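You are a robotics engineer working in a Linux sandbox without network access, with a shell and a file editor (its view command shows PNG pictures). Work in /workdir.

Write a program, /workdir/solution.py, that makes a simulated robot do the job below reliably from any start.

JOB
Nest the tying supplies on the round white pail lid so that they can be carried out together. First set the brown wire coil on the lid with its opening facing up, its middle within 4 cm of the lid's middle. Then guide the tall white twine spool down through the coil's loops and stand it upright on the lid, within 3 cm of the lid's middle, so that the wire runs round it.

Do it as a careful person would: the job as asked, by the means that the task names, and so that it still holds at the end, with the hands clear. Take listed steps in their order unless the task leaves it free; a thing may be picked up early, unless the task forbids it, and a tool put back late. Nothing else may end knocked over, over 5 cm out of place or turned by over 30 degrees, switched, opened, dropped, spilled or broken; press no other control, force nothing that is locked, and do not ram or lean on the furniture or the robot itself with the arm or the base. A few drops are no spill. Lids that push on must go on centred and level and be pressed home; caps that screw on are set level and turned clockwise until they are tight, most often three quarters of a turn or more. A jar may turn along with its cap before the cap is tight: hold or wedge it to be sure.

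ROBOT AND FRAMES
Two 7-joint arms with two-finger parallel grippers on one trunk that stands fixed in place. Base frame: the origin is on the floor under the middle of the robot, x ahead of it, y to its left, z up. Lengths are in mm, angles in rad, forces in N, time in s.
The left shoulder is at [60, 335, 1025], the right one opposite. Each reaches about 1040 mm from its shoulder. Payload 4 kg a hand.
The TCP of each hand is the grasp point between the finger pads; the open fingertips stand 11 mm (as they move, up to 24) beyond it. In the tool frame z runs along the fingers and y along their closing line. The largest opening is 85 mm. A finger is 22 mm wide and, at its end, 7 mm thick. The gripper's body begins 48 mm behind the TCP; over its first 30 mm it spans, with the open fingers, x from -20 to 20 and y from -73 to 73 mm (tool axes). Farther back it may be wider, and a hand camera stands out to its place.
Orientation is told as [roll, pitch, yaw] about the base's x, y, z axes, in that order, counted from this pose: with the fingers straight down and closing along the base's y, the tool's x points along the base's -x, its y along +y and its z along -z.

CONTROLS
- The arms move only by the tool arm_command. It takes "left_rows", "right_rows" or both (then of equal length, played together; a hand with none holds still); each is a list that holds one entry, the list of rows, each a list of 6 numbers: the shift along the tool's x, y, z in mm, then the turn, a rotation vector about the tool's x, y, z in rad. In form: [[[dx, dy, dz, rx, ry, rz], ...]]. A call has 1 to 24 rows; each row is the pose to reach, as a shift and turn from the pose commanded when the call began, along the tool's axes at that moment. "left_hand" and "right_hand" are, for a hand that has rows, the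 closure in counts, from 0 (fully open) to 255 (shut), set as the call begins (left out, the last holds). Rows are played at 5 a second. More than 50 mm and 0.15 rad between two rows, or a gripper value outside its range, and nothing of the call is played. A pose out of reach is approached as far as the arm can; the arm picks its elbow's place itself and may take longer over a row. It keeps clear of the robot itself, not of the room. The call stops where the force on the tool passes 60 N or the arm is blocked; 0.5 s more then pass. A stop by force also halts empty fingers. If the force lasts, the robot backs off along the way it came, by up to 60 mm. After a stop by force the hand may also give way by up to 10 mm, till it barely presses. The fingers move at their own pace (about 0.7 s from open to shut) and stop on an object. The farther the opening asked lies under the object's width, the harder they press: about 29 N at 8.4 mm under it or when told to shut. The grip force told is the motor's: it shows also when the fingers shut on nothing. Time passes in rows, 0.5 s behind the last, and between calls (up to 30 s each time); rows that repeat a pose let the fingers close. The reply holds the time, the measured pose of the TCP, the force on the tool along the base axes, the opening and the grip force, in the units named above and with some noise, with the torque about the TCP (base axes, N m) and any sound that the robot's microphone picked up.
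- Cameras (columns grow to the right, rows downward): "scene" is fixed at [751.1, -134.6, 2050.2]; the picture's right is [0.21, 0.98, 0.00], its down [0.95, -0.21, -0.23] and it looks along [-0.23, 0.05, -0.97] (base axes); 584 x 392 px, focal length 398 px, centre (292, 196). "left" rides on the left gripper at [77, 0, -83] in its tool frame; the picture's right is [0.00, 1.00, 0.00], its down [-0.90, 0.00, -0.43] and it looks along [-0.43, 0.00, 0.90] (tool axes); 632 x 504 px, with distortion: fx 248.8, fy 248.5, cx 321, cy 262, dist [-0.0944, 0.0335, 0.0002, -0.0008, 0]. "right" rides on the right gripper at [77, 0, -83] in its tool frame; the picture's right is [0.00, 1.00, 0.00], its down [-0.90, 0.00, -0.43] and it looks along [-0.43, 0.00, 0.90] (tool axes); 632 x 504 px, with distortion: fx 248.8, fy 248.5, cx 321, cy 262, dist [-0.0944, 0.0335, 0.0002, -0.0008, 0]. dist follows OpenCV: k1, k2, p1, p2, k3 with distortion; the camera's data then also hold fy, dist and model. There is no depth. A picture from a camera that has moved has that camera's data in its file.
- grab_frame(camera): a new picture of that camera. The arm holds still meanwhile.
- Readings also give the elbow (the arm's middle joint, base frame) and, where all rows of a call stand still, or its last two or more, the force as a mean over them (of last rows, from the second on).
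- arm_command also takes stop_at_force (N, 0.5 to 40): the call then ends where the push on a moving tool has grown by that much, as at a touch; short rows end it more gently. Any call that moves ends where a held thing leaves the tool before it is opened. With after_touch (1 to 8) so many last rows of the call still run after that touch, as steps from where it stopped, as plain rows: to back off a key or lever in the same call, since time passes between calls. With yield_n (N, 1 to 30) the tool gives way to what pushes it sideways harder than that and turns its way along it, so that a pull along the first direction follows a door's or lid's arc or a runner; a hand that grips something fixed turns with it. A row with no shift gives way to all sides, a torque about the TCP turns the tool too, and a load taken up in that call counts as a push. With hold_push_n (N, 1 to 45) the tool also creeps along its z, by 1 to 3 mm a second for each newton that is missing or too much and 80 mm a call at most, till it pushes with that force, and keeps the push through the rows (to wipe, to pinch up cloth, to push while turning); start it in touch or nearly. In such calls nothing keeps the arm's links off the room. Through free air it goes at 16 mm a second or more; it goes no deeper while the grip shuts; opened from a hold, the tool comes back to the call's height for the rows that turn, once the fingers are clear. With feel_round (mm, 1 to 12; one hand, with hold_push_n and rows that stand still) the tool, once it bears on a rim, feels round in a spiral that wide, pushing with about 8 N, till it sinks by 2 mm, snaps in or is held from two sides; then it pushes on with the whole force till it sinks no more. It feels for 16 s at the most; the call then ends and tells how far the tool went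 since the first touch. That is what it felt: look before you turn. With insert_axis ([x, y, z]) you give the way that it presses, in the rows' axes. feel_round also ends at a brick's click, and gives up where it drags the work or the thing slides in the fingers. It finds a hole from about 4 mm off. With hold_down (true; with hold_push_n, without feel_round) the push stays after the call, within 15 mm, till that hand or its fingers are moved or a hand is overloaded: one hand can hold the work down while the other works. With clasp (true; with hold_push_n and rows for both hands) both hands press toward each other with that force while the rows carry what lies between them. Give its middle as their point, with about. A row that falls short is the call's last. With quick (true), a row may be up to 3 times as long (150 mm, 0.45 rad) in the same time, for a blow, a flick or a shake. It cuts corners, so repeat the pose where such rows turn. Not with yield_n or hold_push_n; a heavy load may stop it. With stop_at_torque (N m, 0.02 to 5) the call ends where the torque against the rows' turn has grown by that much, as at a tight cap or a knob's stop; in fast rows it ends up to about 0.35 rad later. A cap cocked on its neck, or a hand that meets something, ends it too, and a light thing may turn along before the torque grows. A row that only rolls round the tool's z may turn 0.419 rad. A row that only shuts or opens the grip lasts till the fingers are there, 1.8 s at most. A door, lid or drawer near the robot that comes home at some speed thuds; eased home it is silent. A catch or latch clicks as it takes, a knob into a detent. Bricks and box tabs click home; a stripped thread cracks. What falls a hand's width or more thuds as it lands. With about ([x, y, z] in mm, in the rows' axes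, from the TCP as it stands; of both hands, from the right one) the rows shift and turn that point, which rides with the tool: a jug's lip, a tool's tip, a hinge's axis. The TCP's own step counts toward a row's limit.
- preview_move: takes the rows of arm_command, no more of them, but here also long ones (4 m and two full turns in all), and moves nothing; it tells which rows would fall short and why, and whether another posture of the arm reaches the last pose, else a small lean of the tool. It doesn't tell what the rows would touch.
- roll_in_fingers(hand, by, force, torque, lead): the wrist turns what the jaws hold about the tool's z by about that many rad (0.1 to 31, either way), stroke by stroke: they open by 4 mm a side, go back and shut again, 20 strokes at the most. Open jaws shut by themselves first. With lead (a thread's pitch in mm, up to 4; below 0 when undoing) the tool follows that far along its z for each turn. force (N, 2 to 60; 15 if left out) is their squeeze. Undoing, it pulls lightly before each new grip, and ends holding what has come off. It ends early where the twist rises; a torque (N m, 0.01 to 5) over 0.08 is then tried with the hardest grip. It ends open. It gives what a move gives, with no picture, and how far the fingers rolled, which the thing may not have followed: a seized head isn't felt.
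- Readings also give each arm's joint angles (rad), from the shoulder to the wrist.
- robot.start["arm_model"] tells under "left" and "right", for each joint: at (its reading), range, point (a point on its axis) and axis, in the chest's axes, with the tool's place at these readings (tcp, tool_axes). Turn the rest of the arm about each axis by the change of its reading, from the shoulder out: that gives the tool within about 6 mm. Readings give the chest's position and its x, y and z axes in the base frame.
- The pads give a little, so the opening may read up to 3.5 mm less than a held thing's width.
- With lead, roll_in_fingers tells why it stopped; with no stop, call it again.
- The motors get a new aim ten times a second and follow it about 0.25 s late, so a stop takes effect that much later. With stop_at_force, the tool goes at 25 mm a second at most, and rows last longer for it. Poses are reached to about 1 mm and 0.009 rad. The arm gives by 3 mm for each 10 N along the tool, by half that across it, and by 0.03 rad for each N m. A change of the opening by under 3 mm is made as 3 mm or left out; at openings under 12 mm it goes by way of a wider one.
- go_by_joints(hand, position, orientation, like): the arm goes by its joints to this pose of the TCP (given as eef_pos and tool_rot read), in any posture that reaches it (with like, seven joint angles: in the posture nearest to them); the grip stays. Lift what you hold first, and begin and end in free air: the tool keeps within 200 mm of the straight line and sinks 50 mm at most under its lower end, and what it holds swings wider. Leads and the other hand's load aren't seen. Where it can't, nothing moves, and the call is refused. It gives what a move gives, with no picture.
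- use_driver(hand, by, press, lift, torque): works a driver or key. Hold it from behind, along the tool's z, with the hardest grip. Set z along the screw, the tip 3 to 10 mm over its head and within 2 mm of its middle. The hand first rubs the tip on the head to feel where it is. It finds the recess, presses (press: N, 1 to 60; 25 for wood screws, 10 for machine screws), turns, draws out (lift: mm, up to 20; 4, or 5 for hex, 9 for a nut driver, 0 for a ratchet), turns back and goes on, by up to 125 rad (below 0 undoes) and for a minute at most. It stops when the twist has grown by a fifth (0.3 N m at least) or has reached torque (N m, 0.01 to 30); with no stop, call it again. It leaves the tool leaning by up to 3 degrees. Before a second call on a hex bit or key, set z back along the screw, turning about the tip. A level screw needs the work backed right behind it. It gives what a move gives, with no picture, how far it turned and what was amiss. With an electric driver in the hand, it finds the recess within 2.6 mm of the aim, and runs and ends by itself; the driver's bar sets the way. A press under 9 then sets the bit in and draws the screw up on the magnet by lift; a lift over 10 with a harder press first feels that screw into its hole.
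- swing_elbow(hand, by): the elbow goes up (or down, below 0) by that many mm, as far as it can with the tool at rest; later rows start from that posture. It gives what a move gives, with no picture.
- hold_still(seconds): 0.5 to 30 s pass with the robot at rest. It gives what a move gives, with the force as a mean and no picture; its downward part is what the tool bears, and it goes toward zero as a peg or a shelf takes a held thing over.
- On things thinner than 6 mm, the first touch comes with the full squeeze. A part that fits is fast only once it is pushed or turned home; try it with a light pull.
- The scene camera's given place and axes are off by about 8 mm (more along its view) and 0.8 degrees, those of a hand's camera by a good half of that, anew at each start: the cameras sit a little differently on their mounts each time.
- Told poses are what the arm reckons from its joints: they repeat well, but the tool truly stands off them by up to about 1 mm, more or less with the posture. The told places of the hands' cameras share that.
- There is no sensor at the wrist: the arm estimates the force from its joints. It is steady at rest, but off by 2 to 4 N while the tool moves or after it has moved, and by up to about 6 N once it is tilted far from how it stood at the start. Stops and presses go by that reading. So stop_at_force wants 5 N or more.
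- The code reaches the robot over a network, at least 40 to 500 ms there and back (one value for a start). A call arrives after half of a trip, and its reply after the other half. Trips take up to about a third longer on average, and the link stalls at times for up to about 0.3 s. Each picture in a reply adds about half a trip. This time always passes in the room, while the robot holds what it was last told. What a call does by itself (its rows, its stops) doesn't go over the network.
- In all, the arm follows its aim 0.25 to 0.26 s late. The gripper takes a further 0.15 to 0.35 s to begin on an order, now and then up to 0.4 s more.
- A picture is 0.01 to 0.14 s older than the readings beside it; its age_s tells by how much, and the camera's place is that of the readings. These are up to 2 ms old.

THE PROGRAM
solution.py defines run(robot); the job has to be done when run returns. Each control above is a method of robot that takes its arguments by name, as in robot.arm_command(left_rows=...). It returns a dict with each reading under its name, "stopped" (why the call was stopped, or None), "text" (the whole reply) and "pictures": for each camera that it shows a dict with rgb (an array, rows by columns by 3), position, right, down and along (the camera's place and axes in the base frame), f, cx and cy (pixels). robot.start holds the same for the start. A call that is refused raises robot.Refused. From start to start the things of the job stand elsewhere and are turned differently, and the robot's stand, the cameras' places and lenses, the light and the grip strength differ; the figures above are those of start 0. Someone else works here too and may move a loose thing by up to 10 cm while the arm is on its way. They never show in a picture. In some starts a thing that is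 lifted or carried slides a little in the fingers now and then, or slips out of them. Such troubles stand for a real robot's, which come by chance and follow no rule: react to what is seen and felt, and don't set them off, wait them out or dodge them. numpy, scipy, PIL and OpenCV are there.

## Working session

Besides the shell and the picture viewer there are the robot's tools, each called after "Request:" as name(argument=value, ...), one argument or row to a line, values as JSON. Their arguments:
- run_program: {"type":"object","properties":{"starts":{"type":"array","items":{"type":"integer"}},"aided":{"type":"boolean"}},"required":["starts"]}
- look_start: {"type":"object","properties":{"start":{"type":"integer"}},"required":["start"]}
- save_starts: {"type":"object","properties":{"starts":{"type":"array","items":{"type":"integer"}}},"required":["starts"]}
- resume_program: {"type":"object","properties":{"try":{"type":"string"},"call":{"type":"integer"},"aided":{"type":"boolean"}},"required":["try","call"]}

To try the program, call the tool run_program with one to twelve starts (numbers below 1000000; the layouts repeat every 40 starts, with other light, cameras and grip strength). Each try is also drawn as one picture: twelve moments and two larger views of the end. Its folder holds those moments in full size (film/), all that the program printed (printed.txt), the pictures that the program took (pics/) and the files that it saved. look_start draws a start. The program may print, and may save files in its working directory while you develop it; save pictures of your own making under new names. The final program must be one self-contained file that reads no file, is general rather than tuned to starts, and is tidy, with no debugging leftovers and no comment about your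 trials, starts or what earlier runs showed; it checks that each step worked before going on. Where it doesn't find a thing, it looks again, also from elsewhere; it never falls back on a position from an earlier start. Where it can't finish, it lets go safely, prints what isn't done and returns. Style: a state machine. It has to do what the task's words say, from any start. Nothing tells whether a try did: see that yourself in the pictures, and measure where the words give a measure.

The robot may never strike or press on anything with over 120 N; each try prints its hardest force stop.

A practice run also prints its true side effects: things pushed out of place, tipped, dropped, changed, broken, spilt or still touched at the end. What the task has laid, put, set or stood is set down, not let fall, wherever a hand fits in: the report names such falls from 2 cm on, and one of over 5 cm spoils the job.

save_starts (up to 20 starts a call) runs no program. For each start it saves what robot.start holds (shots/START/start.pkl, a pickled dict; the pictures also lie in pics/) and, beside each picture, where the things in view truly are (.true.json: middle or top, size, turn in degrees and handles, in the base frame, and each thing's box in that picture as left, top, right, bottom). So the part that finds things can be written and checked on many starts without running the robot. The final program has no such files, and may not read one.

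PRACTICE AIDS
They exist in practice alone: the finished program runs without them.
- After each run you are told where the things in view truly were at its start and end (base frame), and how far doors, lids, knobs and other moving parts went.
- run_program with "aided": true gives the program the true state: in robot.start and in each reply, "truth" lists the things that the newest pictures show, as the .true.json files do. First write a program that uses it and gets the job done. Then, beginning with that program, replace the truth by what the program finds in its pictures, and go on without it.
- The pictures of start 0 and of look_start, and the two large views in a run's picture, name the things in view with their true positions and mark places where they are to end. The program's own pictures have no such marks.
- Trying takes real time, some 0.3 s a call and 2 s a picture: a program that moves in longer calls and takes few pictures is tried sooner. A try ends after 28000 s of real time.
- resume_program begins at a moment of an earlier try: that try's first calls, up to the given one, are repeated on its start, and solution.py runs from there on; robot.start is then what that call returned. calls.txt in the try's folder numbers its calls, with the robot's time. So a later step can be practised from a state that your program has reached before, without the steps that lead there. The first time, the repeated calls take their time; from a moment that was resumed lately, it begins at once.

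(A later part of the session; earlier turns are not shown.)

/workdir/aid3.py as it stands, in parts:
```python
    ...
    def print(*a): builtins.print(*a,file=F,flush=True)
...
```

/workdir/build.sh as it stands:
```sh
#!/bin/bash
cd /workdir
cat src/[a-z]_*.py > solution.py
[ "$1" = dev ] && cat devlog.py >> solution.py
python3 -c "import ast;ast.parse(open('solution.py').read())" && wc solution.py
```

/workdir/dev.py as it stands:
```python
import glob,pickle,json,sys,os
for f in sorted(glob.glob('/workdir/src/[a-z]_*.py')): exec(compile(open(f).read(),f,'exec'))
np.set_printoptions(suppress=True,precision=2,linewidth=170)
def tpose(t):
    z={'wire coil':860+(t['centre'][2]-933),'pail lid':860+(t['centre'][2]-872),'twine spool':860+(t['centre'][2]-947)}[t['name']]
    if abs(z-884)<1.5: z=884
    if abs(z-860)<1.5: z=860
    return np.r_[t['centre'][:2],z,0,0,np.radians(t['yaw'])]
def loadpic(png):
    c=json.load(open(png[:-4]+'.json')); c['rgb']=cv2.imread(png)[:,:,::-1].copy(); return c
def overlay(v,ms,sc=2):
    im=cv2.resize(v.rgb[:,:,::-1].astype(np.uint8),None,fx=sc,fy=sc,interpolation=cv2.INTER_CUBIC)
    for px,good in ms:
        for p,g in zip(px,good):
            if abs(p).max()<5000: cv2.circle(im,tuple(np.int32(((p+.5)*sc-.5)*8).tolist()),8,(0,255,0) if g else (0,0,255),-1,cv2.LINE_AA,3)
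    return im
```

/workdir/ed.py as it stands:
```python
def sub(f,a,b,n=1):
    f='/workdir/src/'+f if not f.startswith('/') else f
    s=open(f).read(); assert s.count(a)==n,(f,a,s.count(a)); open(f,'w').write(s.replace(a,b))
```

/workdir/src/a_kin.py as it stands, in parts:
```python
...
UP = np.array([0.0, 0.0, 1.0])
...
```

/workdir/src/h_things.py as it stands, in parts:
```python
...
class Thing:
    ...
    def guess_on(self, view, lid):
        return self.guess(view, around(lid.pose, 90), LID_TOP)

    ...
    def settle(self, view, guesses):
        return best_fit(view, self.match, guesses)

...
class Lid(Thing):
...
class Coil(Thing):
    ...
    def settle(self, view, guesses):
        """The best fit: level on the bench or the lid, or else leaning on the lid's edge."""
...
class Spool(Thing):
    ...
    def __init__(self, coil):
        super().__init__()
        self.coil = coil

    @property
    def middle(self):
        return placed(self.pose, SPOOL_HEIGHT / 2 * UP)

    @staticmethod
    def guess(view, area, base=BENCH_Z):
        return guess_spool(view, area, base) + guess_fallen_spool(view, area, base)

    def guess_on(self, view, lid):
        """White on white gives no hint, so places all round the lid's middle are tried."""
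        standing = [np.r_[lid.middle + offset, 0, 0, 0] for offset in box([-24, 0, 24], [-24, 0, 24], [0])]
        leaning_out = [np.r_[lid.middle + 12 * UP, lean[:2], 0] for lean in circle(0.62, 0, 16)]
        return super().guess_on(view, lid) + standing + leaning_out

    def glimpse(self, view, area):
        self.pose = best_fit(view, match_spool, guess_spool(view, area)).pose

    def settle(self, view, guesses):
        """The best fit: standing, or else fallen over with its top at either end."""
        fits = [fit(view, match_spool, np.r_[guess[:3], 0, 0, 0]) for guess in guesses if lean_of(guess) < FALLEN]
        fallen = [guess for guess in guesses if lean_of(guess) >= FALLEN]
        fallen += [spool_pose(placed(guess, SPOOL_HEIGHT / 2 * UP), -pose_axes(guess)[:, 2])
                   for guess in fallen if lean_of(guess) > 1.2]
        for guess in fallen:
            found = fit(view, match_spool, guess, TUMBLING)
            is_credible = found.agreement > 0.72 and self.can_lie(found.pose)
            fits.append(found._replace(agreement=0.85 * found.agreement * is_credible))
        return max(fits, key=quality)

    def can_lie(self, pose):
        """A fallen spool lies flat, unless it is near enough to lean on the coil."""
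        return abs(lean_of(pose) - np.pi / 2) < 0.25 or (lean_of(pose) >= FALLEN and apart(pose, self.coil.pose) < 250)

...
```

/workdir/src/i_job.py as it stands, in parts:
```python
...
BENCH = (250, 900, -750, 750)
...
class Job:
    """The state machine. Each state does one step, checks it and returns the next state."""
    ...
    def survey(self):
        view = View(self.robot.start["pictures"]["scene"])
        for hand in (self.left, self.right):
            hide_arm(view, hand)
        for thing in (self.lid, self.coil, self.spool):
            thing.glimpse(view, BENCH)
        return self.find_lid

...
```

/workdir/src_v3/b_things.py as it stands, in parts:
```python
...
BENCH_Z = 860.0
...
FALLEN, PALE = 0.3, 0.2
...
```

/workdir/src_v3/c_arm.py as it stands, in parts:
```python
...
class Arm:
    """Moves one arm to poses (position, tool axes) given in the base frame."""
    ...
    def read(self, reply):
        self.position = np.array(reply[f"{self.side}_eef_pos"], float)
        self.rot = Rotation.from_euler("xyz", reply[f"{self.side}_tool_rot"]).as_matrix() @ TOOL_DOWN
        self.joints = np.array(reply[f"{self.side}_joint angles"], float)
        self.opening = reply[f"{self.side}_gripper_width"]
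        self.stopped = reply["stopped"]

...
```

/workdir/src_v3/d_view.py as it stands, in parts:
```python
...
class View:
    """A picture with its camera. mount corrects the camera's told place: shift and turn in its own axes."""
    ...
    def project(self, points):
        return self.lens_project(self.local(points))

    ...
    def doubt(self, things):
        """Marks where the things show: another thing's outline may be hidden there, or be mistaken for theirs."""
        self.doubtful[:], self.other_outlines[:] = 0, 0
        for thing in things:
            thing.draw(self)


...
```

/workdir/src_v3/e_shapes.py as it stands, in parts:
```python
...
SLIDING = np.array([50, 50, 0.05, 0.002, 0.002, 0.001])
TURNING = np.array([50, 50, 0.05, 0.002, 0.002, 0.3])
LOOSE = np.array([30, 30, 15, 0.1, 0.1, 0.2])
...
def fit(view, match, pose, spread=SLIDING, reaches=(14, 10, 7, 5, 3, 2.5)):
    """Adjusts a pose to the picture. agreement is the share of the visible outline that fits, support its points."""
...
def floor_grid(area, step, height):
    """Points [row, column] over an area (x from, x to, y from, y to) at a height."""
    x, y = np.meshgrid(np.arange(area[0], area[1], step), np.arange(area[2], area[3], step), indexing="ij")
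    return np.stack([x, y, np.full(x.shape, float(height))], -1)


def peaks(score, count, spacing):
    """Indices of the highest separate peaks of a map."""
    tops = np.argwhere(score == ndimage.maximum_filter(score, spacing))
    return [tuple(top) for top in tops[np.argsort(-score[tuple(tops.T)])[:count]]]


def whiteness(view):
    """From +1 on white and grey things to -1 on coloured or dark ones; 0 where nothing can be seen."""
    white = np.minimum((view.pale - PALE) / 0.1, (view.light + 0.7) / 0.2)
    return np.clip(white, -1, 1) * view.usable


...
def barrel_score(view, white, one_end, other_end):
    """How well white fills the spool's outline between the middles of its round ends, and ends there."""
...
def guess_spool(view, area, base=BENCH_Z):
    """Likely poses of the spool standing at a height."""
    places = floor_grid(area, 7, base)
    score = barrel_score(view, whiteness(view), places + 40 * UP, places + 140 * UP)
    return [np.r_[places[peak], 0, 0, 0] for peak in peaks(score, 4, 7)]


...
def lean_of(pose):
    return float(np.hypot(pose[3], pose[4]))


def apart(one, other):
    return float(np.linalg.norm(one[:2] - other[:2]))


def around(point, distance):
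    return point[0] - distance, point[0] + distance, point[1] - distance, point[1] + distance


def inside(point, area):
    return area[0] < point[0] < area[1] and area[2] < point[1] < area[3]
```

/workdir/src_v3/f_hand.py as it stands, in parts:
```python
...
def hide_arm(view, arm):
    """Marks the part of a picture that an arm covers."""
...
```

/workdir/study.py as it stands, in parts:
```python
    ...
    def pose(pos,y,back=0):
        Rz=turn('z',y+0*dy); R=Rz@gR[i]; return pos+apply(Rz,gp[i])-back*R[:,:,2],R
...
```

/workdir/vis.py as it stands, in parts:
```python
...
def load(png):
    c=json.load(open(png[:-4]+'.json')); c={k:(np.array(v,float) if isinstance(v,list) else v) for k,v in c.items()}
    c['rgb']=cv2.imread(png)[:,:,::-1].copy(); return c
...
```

View /workdir/b.png

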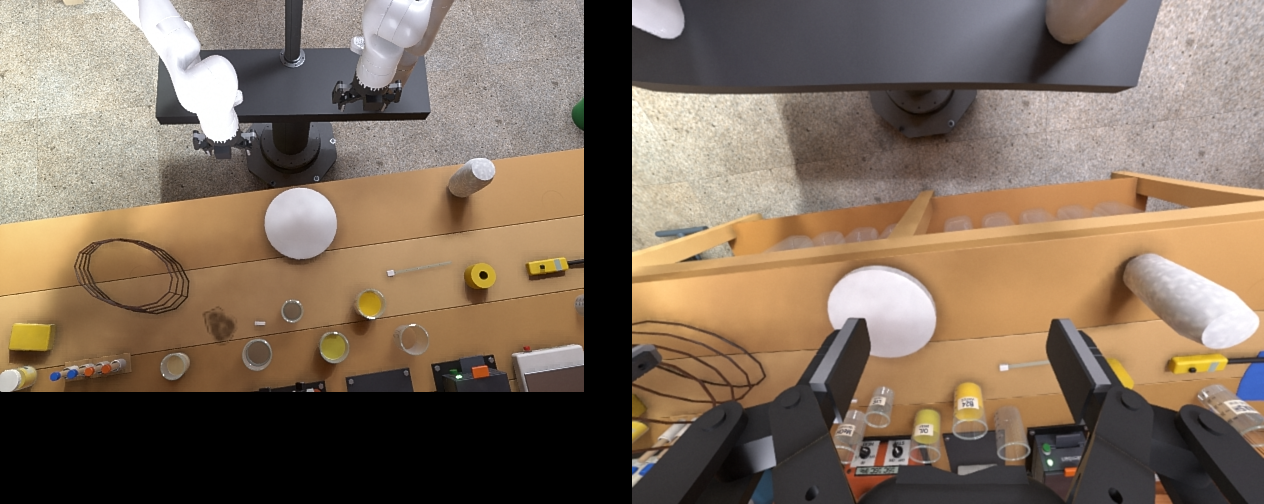

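View /workdir/a.png

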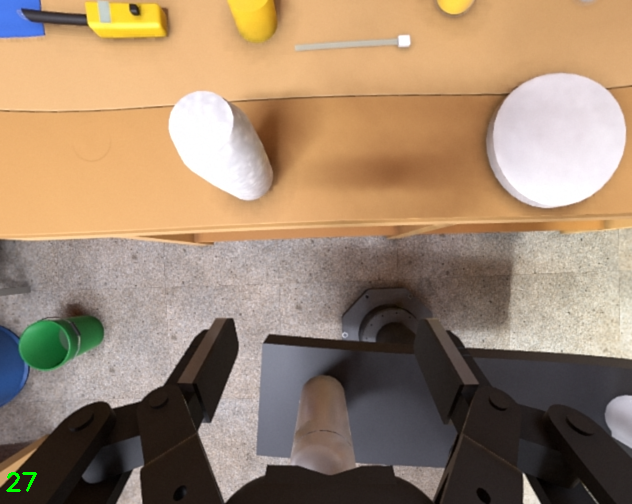

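```bash
cd /workdir && cat src/d_view.py | sed -n 1,62p; sed -n '/^def floor_grid/,/^def guess_spool/p' src/e_shapes.py; sed -n '/^def quality/,/^def inside/p' src/e_shapes.py; ls shots | tr '\n' ' '
```

```text
# ---- Pictures

class View:
    """A picture with its camera. mount corrects the camera's told place: shift and turn in its own axes."""

    def __init__(self, picture, mount=np.zeros(6)):
        self.rgb = np.asarray(picture["rgb"])[..., :3].astype(np.float32)
        self.focal = np.array([picture["f"], picture.get("fy", picture["f"])], float)
        self.centre = np.array([picture["cx"], picture["cy"]], float)
        self.lens = np.array(picture.get("dist", np.zeros(5)), float)
        told = np.array([picture["right"], picture["down"], picture["along"]], float)
        self.axes = Rotation.from_rotvec(mount[3:]).as_matrix() @ told
        self.position = np.array(picture["position"], float) - self.axes.T @ mount[:3]
        red, green, blue = np.moveaxis(cv2.GaussianBlur(self.rgb, (0, 0), 0.6), -1, 0)
        light, pale = np.log(red + green + 40), np.log((blue + 25) / (red + 25))
        bench = (pale < -0.3) & (green > 0.62 * red) & (green > blue) & (blue > 0.3 * red) & (red > 70)
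        self.light = light - (np.median(light[bench]) if bench.any() else 5.9)
        self.pale = pale - (np.median(pale[bench]) if bench.any() else -0.55)
        around = cv2.GaussianBlur(red + blue, (0, 0), 12) / 2 + 20
        self.blue = blue / around
        self.cool = (blue - red) / around
        self.unlike_wire = self.light + 0.5 * np.clip((green - blue) / around, 0, 0.5)
        self.usable = np.pad(np.ones(np.array(self.light.shape) - 10, np.float32), 5)
        self.doubtful, self.other_outlines = np.zeros_like(self.usable), np.zeros_like(self.usable)

    def local(self, points):
        return (points - self.position) @ self.axes.T

    def lens_project(self, local):
        """Pixels of points in the camera's axes; far outside the picture for those behind it or far aside."""
        depth = np.maximum(local[..., 2], 1e-3)
        x, y = np.clip(local[..., 0] / depth, -5, 5), np.clip(local[..., 1] / depth, -5, 5)
        k1, k2, p1, p2, k3 = self.lens
        rr = np.minimum(x * x + y * y, 4)
        gain = 1 + rr * (k1 + rr * (k2 + rr * k3))
        bent = np.stack([x * gain + 2 * p1 * x * y + p2 * (rr + 2 * x * x),
                         y * gain + p1 * (rr + 2 * y * y) + 2 * p2 * x * y], -1)
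        return np.where(local[..., 2:] > 5, bent * self.focal + self.centre, -1e4)

    def project(self, points):
        return self.lens_project(self.local(points))

    def scale(self, points):
        """Pixels per mm at the points."""
        return self.focal[0] / np.maximum(self.local(points)[..., 2], 5)

    def sees(self, pixels):
        return sample(self.usable, pixels) > 0.99

    def doubt(self, things):
        """Marks where the things show: another thing's outline may be hidden there, or be mistaken for theirs."""
        self.doubtful[:], self.other_outlines[:] = 0, 0
        for thing in things:
            thing.draw(self)


def sample(image, pixels):
    """Interpolated values of an image at pixels (column, row); zero outside it."""
    values = ndimage.map_coordinates(image, [pixels[..., 1].ravel(), pixels[..., 0].ravel()], order=1)
    return values.reshape(pixels.shape[:-1])
def floor_grid(area, step, height):
    """Points [row, column] over an area (x from, x to, y from, y to) at a height."""
    x, y = np.meshgrid(np.arange(area[0], area[1], step), np.arange(area[2], area[3], step), indexing="ij")
    return np.stack([x, y, np.full(x.shape, float(height))], -1)


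def peaks(score, count, spacing):
    """Indices of the highest separate peaks of a map."""
    tops = np.argwhere(score == ndimage.maximum_filter(score, spacing))
    return [tuple(top) for top in tops[np.argsort(-score[tuple(tops.T)])[:count]]]


def whiteness(view):
    """From +1 on white and grey things to -1 on coloured or dark ones; 0 where nothing can be seen."""
    white = np.minimum((view.pale - PALE) / 0.1, (view.light + 0.7) / 0.2)
    return np.clip(white, -1, 1) * view.usable


def guess_lid(view, area):
    """Likely poses of the lid: white inside its circle and not white round it."""
    places, white = floor_grid(area, 8, BENCH_Z), whiteness(view)
    rings = [(circle(50, LID_HEIGHT, 6), 0.3), (circle(90, LID_HEIGHT, 20), 1), (circle(120, LID_HEIGHT / 2, 20), -1)]
    score = sum(weight * sample(white, view.project(places[:, :, None] + ring)).mean(2) for ring, weight in rings)
    return [np.r_[places[peak], 0, 0, 0] for peak in peaks(score, 3, 9)]


def barrel_score(view, white, one_end, other_end):
    """How well white fills the spool's outline between the middles of its round ends, and ends there."""
    a, b = view.project(one_end), view.project(other_end)
    along = unit(b - a + 1e-6)
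    score = 0
    for centre, point, outward in ((a, one_end, -along), (b, other_end, along), ((a + b) / 2, one_end, None)):
        radius = SPOOL_RADIUS * view.scale(point)[..., None]
        for angle in (-1.57, 1.57) if outward is None else (-1.57, -0.8, 0, 0.8, 1.57):
            ray = across(along) * np.sin(angle) + (0 if outward is None else outward * np.cos(angle))
            within, beyond = (sample(white, centre + part * radius * ray) for part in (0.7, 1.3))
            score = score + within * (1 - beyond)
    return score


def guess_spool(view, area, base=BENCH_Z):
def quality(found):
    return found.agreement * found.support


def best_fit(view, match, guesses, spread=SLIDING):
    return max((fit(view, match, guess, spread) for guess in guesses), key=quality)


def lean_of(pose):
    return float(np.hypot(pose[3], pose[4]))


def apart(one, other):
    return float(np.linalg.norm(one[:2] - other[:2]))


def around(point, distance):
    return point[0] - distance, point[0] + distance, point[1] - distance, point[1] + distance


def inside(point, area):
0 1 10 11 12 13 14 15 16 17 18 19 2 20 21 22 23 24 25 26 27 28 29 3 4 5 6 7 8 9 
```

Request:
save_starts(
  starts=[82,67,47,160,161,162,163,164,165,166,167,168,169,170,171,172,173,174,175,176],
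)

```text
shots/82: start.pkl, pics/000_scene.true.json, pics/000_right.true.json, pics/000_left.true.json
shots/67: start.pkl, pics/000_scene.true.json, pics/000_right.true.json, pics/000_left.true.json
shots/47: start.pkl, pics/000_scene.true.json, pics/000_right.true.json, pics/000_left.true.json
shots/160: start.pkl, pics/000_scene.true.json, pics/000_right.true.json, pics/000_left.true.json
shots/161: start.pkl, pics/000_scene.true.json, pics/000_right.true.json, pics/000_left.true.json
shots/162: start.pkl, pics/000_scene.true.json, pics/000_right.true.json, pics/000_left.true.json
shots/163: start.pkl, pics/000_scene.true.json, pics/000_right.true.json, pics/000_left.true.json
shots/164: start.pkl, pics/000_scene.true.json, pics/000_right.true.json, pics/000_left.true.json
shots/165: start.pkl, pics/000_scene.true.json, pics/000_right.true.json, pics/000_left.true.json
shots/166: start.pkl, pics/000_scene.true.json, pics/000_right.true.json, pics/000_left.true.json
shots/167: start.pkl, pics/000_scene.true.json, pics/000_right.true.json, pics/000_left.true.json
shots/168: start.pkl, pics/000_scene.true.json, pics/000_right.true.json, pics/000_left.true.json
shots/169: start.pkl, pics/000_scene.true.json, pics/000_right.true.json, pics/000_left.true.json
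shots/170: start.pkl, pics/000_scene.true.json, pics/000_right.true.json, pics/000_left.true.json
shots/171: start.pkl, pics/000_scene.true.json, pics/000_right.true.json, pics/000_left.true.json
shots/172: start.pkl, pics/000_scene.true.json, pics/000_right.true.json, pics/000_left.true.json
shots/173: start.pkl, pics/000_scene.true.json, pics/000_right.true.json, pics/000_left.true.json
shots/174: start.pkl, pics/000_scene.true.json, pics/000_right.true.json, pics/000_left.true.json
shots/175: start.pkl, pics/000_scene.true.json, pics/000_right.true.json, pics/000_left.true.json
shots/176: start.pkl, pics/000_scene.true.json, pics/000_right.true.json, pics/000_left.true.json
```

Request:
save_starts(
  starts=[177,178,179,180,181,182,183,184,185,186,187,188,189,202,207,227,208,212,215,224],
)

```text
shots/177: start.pkl, pics/000_scene.true.json, pics/000_right.true.json, pics/000_left.true.json
shots/178: start.pkl, pics/000_scene.true.json, pics/000_right.true.json, pics/000_left.true.json
shots/179: start.pkl, pics/000_scene.true.json, pics/000_right.true.json, pics/000_left.true.json
shots/180: start.pkl, pics/000_scene.true.json, pics/000_right.true.json, pics/000_left.true.json
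shots/181: start.pkl, pics/000_scene.true.json, pics/000_right.true.json, pics/000_left.true.json
shots/182: start.pkl, pics/000_scene.true.json, pics/000_right.true.json, pics/000_left.true.json
shots/183: start.pkl, pics/000_scene.true.json, pics/000_right.true.json, pics/000_left.true.json
shots/184: start.pkl, pics/000_scene.true.json, pics/000_right.true.json, pics/000_left.true.json
shots/185: start.pkl, pics/000_scene.true.json, pics/000_right.true.json, pics/000_left.true.json
shots/186: start.pkl, pics/000_scene.true.json, pics/000_right.true.json, pics/000_left.true.json
shots/187: start.pkl, pics/000_scene.true.json, pics/000_right.true.json, pics/000_left.true.json
shots/188: start.pkl, pics/000_scene.true.json, pics/000_right.true.json, pics/000_left.true.json
shots/189: start.pkl, pics/000_scene.true.json, pics/000_right.true.json, pics/000_left.true.json
shots/202: start.pkl, pics/000_scene.true.json, pics/000_right.true.json, pics/000_left.true.json
shots/207: start.pkl, pics/000_scene.true.json, pics/000_right.true.json, pics/000_left.true.json
shots/227: start.pkl, pics/000_scene.true.json, pics/000_right.true.json, pics/000_left.true.json
shots/208: start.pkl, pics/000_scene.true.json, pics/000_right.true.json, pics/000_left.true.json
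shots/212: start.pkl, pics/000_scene.true.json, pics/000_right.true.json, pics/000_left.true.json
shots/215: start.pkl, pics/000_scene.true.json, pics/000_right.true.json, pics/000_left.true.json
shots/224: start.pkl, pics/000_scene.true.json, pics/000_right.true.json, pics/000_left.true.json
```

```bash
cd /workdir && cat > t19.py <<'E'
exec(open('dev.py').read())
from multiprocessing import Pool
class FR: pass
def truth(s):
    T={}
    for c in ('left','right','scene'):
        for t in json.load(open(f'shots/{s%40}/pics/000_{c}.true.json'))['things']: T[t['name']]=t
    return T
def one(s):
    rb=FR(); rb.start=pickle.load(open(f'shots/{s}/start.pkl','rb')); T=truth(s)
    J=Job(rb); J.survey()
    e=[apart(t.pose,tpose(T[n])) for t,n in ((J.lid,'pail lid'),(J.coil,'wire coil'),(J.spool,'twine spool'))]
    out=f'{s} err {np.round(e)} mounts {J.left.mount_agreement:.2f} {J.right.mount_agreement:.2f}'
    if max(e)>60:
        view=View(rb.start['pictures']['scene']); [hide_arm(view,h) for h in (J.left,J.right)]
        tp=tpose(T['twine spool'])
        for g in [*guess_spool(view,BENCH),tp]:
            f=fit(view,match_spool,g); out+=f'\n     {f.pose[:2].round()} a{f.agreement:.2f} s{f.support} b{float(barrel_score(view,whiteness(view),(g[:3]+40*UP)[None],(g[:3]+140*UP)[None])[0]):.1f}'
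    return max(e),out
if __name__=='__main__':
    S=sorted(int(x) for x in os.listdir('shots'))
    with Pool(6) as p: R=p.map(one,S)
    print(len(S)); [print(o) for e,o in R if e>60]
E
nproc; time python3 t19.py
```

```text
2
70
6 err [  5.   8. 759.] mounts 0.75 0.70
     [ 722. -188.] a0.39 s35 b16.9
     [473.  -4.] a0.24 s22 b12.0
     [456.  93.] a0.27 s24 b11.9
     [448.  94.] a0.23 s21 b11.4
     [417. 507.] a0.59 s53 b-5.7
16 err [ 20.  25. 492.] mounts 0.77 0.73
     [340. 466.] a0.26 s23 b16.3
     [456.  87.] a0.34 s31 b12.0
     [289. -18.] a0.38 s34 b10.3
     [290.  31.] a0.30 s25 b8.7
     [363. 474.] a0.77 s69 b-6.5
19 err [ 10.   9. 527.] mounts 0.61 0.71
     [ 740. -217.] a0.48 s29 b16.6
     [ 520. -153.] a0.23 s21 b12.0
     [563. -68.] a0.23 s21 b12.0
     [ 505. -151.] a0.19 s17 b11.3
     [422. 205.] a0.96 s53 b1.6
47 err [  3.   2. 650.] mounts 0.79 0.73
     [ 705. -271.] a0.50 s45 b18.4
     [ 837. -453.] a0.48 s43 b16.4
     [375. 295.] a0.72 s31 b14.6
     [352. -77.] a0.24 s22 b11.2
     [375. 296.] a0.73 s32 b10.1
67 err [ 21.  23. 854.] mounts 0.68 0.75
     [476. -57.] a0.33 s30 b12.0
     [ 849. -460.] a0.53 s35 b11.9
     [765. 672.] a0.29 s26 b11.9
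     [ 722. -271.] a0.37 s33 b11.7
     [344. 242.] a0.60 s6 b0.0
82 err [ 29.  35. 751.] mounts 0.78 0.83
     [ 891. -144.] a0.40 s36 b22.5
     [604.  17.] a0.30 s27 b12.0
     [581.  30.] a0.20 s18 b11.9
     [588. -74.] a0.26 s23 b11.9
     [471. 463.] a0.20 s18 b-13.0
160 err [  6.   9. 431.] mounts 0.75 0.75
     [709.  39.] a0.31 s28 b12.0
     [649. -47.] a0.31 s28 b11.8
     [379.  15.] a0.32 s29 b11.4
     [ 523. -231.] a0.12 s11 b9.0
     [543. 415.] a0.53 s48 b4.9
171 err [ 14.  15. 620.] mounts 0.79 0.67
     [ 798. -169.] a0.41 s37 b21.0
     [584. -70.] a0.24 s22 b12.0
     [575. -48.] a0.14 s13 b11.8
     [ 487. -107.] a0.17 s15 b11.7
     [408. 295.] a0.85 s28 b4.7
176 err [  6.   8. 337.] mounts 0.71 0.76
     [336.  12.] a0.23 s21 b12.0
     [474.  50.] a0.29 s26 b12.0
     [474.  51.] a0.29 s26 b12.0
     [410. 129.] a0.30 s27 b12.0
     [383. 459.] a0.61 s55 b0.5
178 err [ 23.  29. 974.] mounts 0.79 0.75
     [ 280. -447.] a0.40 s25 b12.6
     [ 862. -407.] a0.39 s35 b12.0
     [468. -10.] a0.40 s22 b11.0
     [ 272. -741.] a0.55 s40 b10.0
     [441. 233.] a0.38 s5 b-3.4
227 err [ 31.  29. 625.] mounts 0.73 0.73
     [ 732. -262.] a0.40 s36 b22.5
     [421. -71.] a0.27 s24 b12.0
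     [478.  22.] a0.28 s25 b12.0
     [407. -65.] a0.20 s18 b11.2
     [360. 244.] a0.29 s26 b-3.7
real	1m4.178s
user	1m57.349s
sys	0m6.546s
```

```bash
cd /workdir && cat > t20.py <<'E'
exec(open('t19.py').read().split("def one")[0])
rows=[]
for s in (6,16,19,82,160,171,176,227):
    rb=FR(); rb.start=pickle.load(open(f'shots/{s}/start.pkl','rb')); T=truth(s)
    view=View(rb.start['pictures']['scene']); [hide_arm(view,Arm(rb,h)) for h in ('left','right')]
    c=view.project(tpose(T['twine spool'])[:3]+90*UP).astype(int)+40
    w=np.repeat(((whiteness(view)+1)*127)[...,None],3,2)
    cut=lambda im:cv2.resize(np.pad(im,((40,40),(40,40),(0,0)))[c[1]-38:c[1]+38,c[0]-38:c[0]+38].astype(np.uint8),None,fx=2,fy=2,interpolation=cv2.INTER_CUBIC)
    rows.append(np.vstack([cut(view.rgb[...,::-1]),cut(w)]))
cv2.imwrite('a.png',np.hstack(rows))
E
python3 t20.py
```

```text
(no output)
```

View /workdir/a.png

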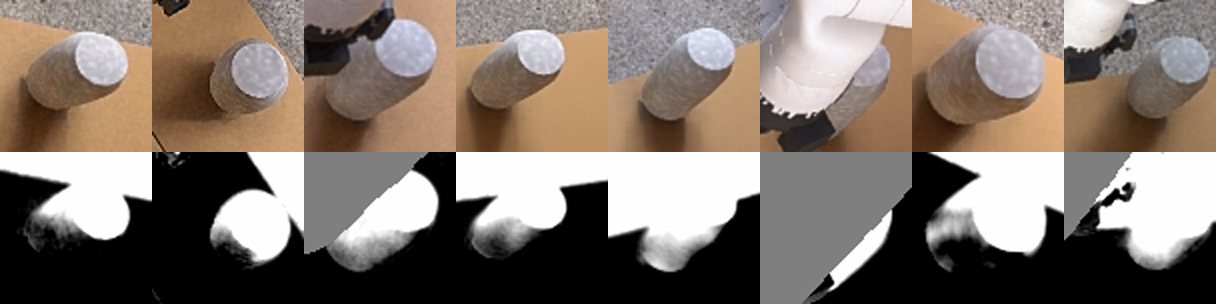

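```bash
cd /workdir && cat > t21.py <<'E'
exec(open('t19.py').read().split("def one")[0])
def wh(view,pale,dark=-0.7):
    return np.clip(np.minimum((view.pale - pale) / 0.1, (view.light - dark) / 0.2), -1, 1) * view.usable
def one(s):
    rb=FR(); rb.start=pickle.load(open(f'shots/{s}/start.pkl','rb')); T=truth(s)
    view=View(rb.start['pictures']['scene']); [hide_arm(view,Arm(rb,h)) for h in ('left','right')]
    tp=tpose(T['twine spool']); places=floor_grid(BENCH,7,BENCH_Z); out={}
    red, green, blue = np.moveaxis(view.rgb,-1,0)
    bench=(np.abs(view.pale)<.1)&(np.abs(view.light)<.2)
    cool=view.cool-np.median(view.cool[bench])
    for name,w in dict(p20=wh(view,.2),p10=wh(view,.1,-1),p05=wh(view,.06,-1),cool=np.clip(np.minimum((cool-.2)/.1,view.pale/.06),-1,1)*view.usable).items():
        score=barrel_score(view,w,places+40*UP,places+140*UP)
        F=[fit(view,match_spool,np.r_[places[p],0,0,0]) for p in peaks(score,12,15)]
        out[name]=[(apart(f.pose,tp),f.agreement,f.support) for f in F]
    return s,out
if __name__=='__main__':
    S=sorted(int(x) for x in os.listdir('shots'))
    with Pool(2) as p: R=p.map(one,S)
    pickle.dump(R,open('/tmp/gl.pkl','wb'))
    for names in (['p20'],['p10'],['p05'],['cool'],['p20','p05'],['p20','p10']):
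        for n in (4,8,12):
            print(names,n,[[s for s,o in R if max((c for k in names for c in o[k][:n]),key=lambda c:c[1]**pw*c[2])[0]>80] for pw in (1,3)])
E
time python3 t21.py
```

```text
['p20'] 4 [[6, 16, 19, 47, 67, 82, 160, 176, 178], [6, 16, 19, 67, 82, 160, 176, 178]]
['p20'] 8 [[6, 16, 47, 67, 82, 176, 178], [6, 16, 67, 82, 176, 178]]
['p20'] 12 [[6, 16, 47, 67, 82, 176, 178], [6, 16, 67, 82, 176, 178]]
['p10'] 4 [[6, 47, 67, 82, 171, 176, 178, 227], [6, 47, 67, 82, 171, 176, 178, 227]]
['p10'] 8 [[6, 47, 67, 178, 227], [6, 47, 67, 178, 227]]
['p10'] 12 [[6, 47, 67, 178], [6, 47, 67, 178]]
['p05'] 4 [[6, 19, 47, 67, 82, 160, 171, 176, 178, 227], [6, 19, 47, 67, 82, 160, 171, 176, 178, 227]]
['p05'] 8 [[47, 67, 171, 178, 227], [47, 67, 171, 178, 227]]
['p05'] 12 [[47, 67, 178], [47, 67, 178]]
['cool'] 4 [[6, 16, 47, 67, 82, 171, 176, 178, 227], [6, 16, 67, 82, 171, 176, 178, 227]]
['cool'] 8 [[6, 16, 47, 67, 82, 160, 176, 178], [6, 16, 67, 82, 160, 176, 178]]
['cool'] 12 [[6, 16, 47, 67, 82, 160, 176, 178], [6, 16, 67, 82, 160, 176, 178]]
['p20', 'p05'] 4 [[6, 19, 47, 67, 82, 160, 176, 178], [6, 19, 67, 82, 160, 176, 178]]
['p20', 'p05'] 8 [[47, 67, 178], [67, 178]]
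['p20', 'p05'] 12 [[47, 67, 178], [67, 178]]
['p20', 'p10'] 4 [[6, 47, 67, 82, 176, 178], [6, 67, 82, 176, 178]]
['p20', 'p10'] 8 [[6, 47, 67, 178], [6, 67, 178]]
['p20', 'p10'] 12 [[6, 47, 67, 178], [6, 67, 178]]
real	0m46.560s
user	1m26.793s
sys	0m0.384s
```

```bash
cd /workdir && cat > /tmp/e.py <<'E'
exec(open('ed.py').read())
sub('e_shapes.py','''def whiteness(view):
    """From +1 on white and grey things to -1 on coloured or dark ones; 0 where nothing can be seen."""
    white = np.minimum((view.pale - PALE) / 0.1, (view.light + 0.7) / 0.2)
''','''def whiteness(view, in_shade=False):
    """From +1 on white and grey things to -1 on coloured or dark ones; 0 where nothing can be seen.

    In shade, white is darker and takes on most of the bench's colour."""
    pale, light = (0.3 * PALE, -1.0) if in_shade else (PALE, -0.7)
    white = np.minimum((view.pale - pale) / 0.1, (view.light - light) / 0.2)
''')
sub('e_shapes.py','''def guess_spool(view, area, base=BENCH_Z):''','''def guess_spool(view, area, base=BENCH_Z, count=4, spacing=7):''')
sub('e_shapes.py','''    score = barrel_score(view, whiteness(view), places + 40 * UP, places + 140 * UP)
    return [np.r_[places[peak], 0, 0, 0] for peak in peaks(score, 4, 7)]
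''','''    scores = [barrel_score(view, whiteness(view, in_shade), places + 40 * UP, places + 140 * UP)
              for in_shade in (False, True)]
    return [np.r_[places[peak], 0, 0, 0] for score in scores for peak in peaks(score, count, spacing)]
''')
sub('h_things.py','guess_spool(view, area)).pose','guess_spool(view, area, count=8, spacing=15)).pose')
E
python3 /tmp/e.py; cat t15.py; cat > t22.py <<'E'
exec(open('t19.py').read().split("def one")[0])
import re
def one(d):
    s=int(d.split('start')[1]); T=truth(s); tp=tpose(T['twine spool']); out=[]
    log=open(d+'/log.txt').read()
    ns=[int(n) for blk in re.findall(r'(?:FIND_SPOOL|FIND_LOAD spool)(.*?)\n[A-Z]',log,re.S) for n in re.findall(r'#(\d+) look',blk)[-1:]]
    for r in pickle.load(open(d+'/tr.pkl','rb')):
        if r['n'] in ns[:2]:
            v=View(r['pic'],r['mount']); v.usable=r['usable'].astype(np.float32)
            f=fit(v,match_spool,tp); g=fit(v,match_spool,f.pose,np.array([50,50,8,.002,.002,.001]))
            out.append((round(f.agreement,2),int(f.support),round(g.agreement,2),int(g.support),round(g.pose[2]-860),round(apart(f.pose,tp)),s,r['n']))
    return out
if __name__=='__main__':
    with Pool(2) as p: R=sum(p.map(one,sorted(glob.glob('runs/02[1-4]_*'))),[])
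    for r in sorted(R)[:14]: print(*r)
    print(len(R))
E
python3 t22.py
```

```text
# phantom test: look for the spool on the lid in pictures where it is not there / true support where it is
exec(open('dev.py').read())
from multiprocessing import Pool
def work(d):
    out=[]
    for r in pickle.load(open(d,'rb')):
        P=r['poses']; T=r['truth']
        if not all(k in T for k in ('coil','lid')) or abs(T['coil']['centre'][2]-957)>2 or r['opening']<84 or r['other'][2]<84: continue
        v=View(r['pic'],r['mount']); v.usable=r['usable'].astype(np.float32)
        if not v.sees(v.project(P['lid'][None,:3]))[0] or np.linalg.norm(v.position-P['lid'][:3])>620: continue
        L,C=Lid(),Coil(); S=Spool(C); L.covers=[C,S]; C.covers=[S]; S.covers=[L,C]
        L.pose=P['lid']; C.pose=P['coil']; S.pose=tpose(T['spool']) if 'spool' in T else None
        on=S.pose is not None and apart(S.pose,L.pose)<60
        if S.pose is not None and not on and apart(S.pose,L.pose)<260: continue
        if on and T['spool']['tilt']>3: continue
        v.doubt(S.covers)
        f=S.settle(v,[S.pose] if on else S.guess_on(v,L)); g=S.settle(v,[np.r_[L.middle,0,0,0]])
        out.append((on,int(f.support),round(f.agreement,2),int(g.support),round(g.agreement,2),d[5:-7]+':'+str(r['n'])))
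    return out
if __name__=='__main__':
    R=sum(Pool(2).map(work,sorted(glob.glob('runs/01[35678]_*/tr.pkl'))),[])
    print('true',sorted((x[1],x[5]) for x in R if x[0])[:14],sum(x[0] for x in R)); print('phantom',sorted((x[1] for x in R if not x[0] and x[2]>.55),reverse=True)[:20],len(R))
    print('phantom at middle',sorted(((x[3],float(x[4])) for x in R if not x[0]),reverse=True)[:10])
0.63 57 0.98 88 6 5 41 4
0.7 63 0.99 89 5 2 95 4
0.71 64 0.99 89 6 4 61 4
0.71 64 1.0 90 6 3 60 4
0.72 65 1.0 90 6 3 60 32
0.73 66 0.99 89 5 3 82 27
0.76 61 0.74 59 3 2 67 22
0.77 69 0.99 89 5 5 41 30
0.78 70 0.99 89 6 3 61 29
0.79 71 0.99 89 5 2 95 32
0.8 72 0.98 88 4 2 63 4
0.8 72 0.98 88 5 1 64 30
0.8 72 0.99 89 5 1 57 29
0.8 72 1.0 90 4 2 124 4
88
```

```bash
cd /workdir && cat > /tmp/e.py <<'E'
exec(open('ed.py').read())
sub('e_shapes.py','''TURNING = np.array(''','''FLOATING = np.array([50, 50, 8, 0.002, 0.002, 0.001])
TURNING = np.array(''')
sub('h_things.py','''        fits = [fit(view, match_spool, np.r_[guess[:3], 0, 0, 0]) for guess in guesses if lean_of(guess) < FALLEN]
''','''        fits = [self.fit_standing(view, guess) for guess in guesses if lean_of(guess) < FALLEN]
''')
sub('h_things.py','''    def can_lie(self, pose):''','''    @staticmethod
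    def fit_standing(view, guess):
        """A fit at the guess's height. A fair one is not marked down for a small error in the camera's height."""
        found = fit(view, match_spool, np.r_[guess[:3], 0, 0, 0])
        if found.agreement > 0.4:
            floated = fit(view, match_spool, found.pose, FLOATING)
            if floated.agreement > max(found.agreement, 0.85) and abs(floated.pose[2] - found.pose[2]) < 10:
                return floated._replace(pose=found.pose)
        return found

    def can_lie(self, pose):''')
E
python3 /tmp/e.py; cat > t23.py <<'E'
# replay every seek look of the sweeps + first sightings with the present code
exec(open('t19.py').read().split("def one")[0])
import re
def one(d):
    s=int(d.split('start')[1]); T=truth(s); tp=tpose(T['twine spool']); out=[]
    log=open(d+'/log.txt').read()
    ns=[int(n) for blk in re.findall(r'(?:FIND_SPOOL|FIND_LOAD coil)(.*?)\n(?=[A-Z])',log,re.S)[:2] for n in re.findall(r'#(\d+) look',blk)]
    for r in pickle.load(open(d+'/tr.pkl','rb')):
        if r['n'] in ns:
            v=View(r['pic'],r['mount']); v.usable=r['usable'].astype(np.float32); P=r['poses']
            L,C=Lid(),Coil(); S=Spool(C); S.covers=[L,C]; L.pose,C.pose=P['lid'],P['coil']
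            pos,rot=r['tool']; o=pos+rot@[55,0,-83]; aim=o+rot[:,2]*(920-o[2])/rot[2,2]
            v.doubt(S.covers); a=around(aim,180)
            f=S.settle(v,S.guess(v,a)+(S.guess_on(v,L) if inside(L.pose,a) else []))
            out.append((inside(tp,a) or apart(f.pose,tp)<20,round(apart(f.pose,tp)),round(float(f.agreement),2),int(f.support),s,r['n']))
    return out
if __name__=='__main__':
    with Pool(2) as p: R=sum(p.map(one,sorted(glob.glob('runs/02[1-4]_*'))),[])
    A=[r[1:] for r in R if r[0]]; B=[r[2:] for r in R if not r[0]]
    print('true',len(A),'worst err',sorted(A)[-3:],'\n low a',sorted(A,key=lambda r:r[1])[:5],'\n low s',sorted(A,key=lambda r:r[2])[:5])
    print('absent',len(B),sorted(B)[-6:],sorted(B,key=lambda r:r[1])[-6:])
E
time python3 t23.py; time python3 t15.py; python3 t19.py | grep err
```

```text
true 44 worst err [(4, 1.0, 90, 61, 4), (4, 1.0, 90, 80, 4), (5, 0.98, 88, 41, 4)] 
 low a [(2, 0.75, 60, 67, 22), (2, 0.94, 68, 47, 23), (1, 0.97, 87, 66, 4), (5, 0.98, 88, 41, 4), (1, 0.98, 88, 46, 4)] 
 low s [(2, 0.75, 60, 67, 22), (2, 0.94, 68, 47, 23), (1, 0.97, 87, 66, 4), (5, 0.98, 88, 41, 4), (1, 0.98, 88, 46, 4)]
absent 73 [(0.52, 28, 43, 6), (0.52, 37, 50, 7), (0.53, 31, 87, 8), (0.53, 33, 54, 6), (0.55, 26, 61, 6), (0.62, 38, 65, 6)] [(0.41, 37, 47, 9), (0.52, 37, 50, 7), (0.62, 38, 65, 6), (0.51, 38, 82, 19), (0.51, 40, 69, 6), (0.48, 43, 68, 7)]
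true [(51, '013_start19:49'), (52, '015_start0:50'), (52, '016_start27:48'), (52, '016_start27:49'), (53, '013_start19:48'), (53, '015_start27:50'), (53, '015_start4:64'), (54, '015_start27:51'), (54, '017_start9:86'), (55, '015_start24:101'), (55, '015_start26:67'), (55, '015_start26:68'), (55, '015_start4:65'), (55, '016_start24:69')] 65
phantom [44, 43, 43, 43, 42, 42, 42, 41, 40, 40, 40, 39, 39, 38, 38, 37, 37, 37, 37, 36] 203
phantom at middle [(23, 0.43), (19, 0.58), (18, 0.5), (18, 0.37), (18, 0.35), (17, 0.77), (17, 0.35), (16, 0.59), (16, 0.53), (15, 0.54)]
47 err [  3.   2. 417.] mounts 0.79 0.73
67 err [ 21.  23. 440.] mounts 0.68 0.75
178 err [ 23.  29. 135.] mounts 0.79 0.75
real	0m52.274s
user	1m24.798s
sys	0m1.245s

real	1m40.847s
user	3m7.782s
sys	0m1.109s
```

```bash
cd /workdir; ./build.sh dev; awk 'length>120' src/*.py
```

```text
 1471  8275 69131 solution.py
```

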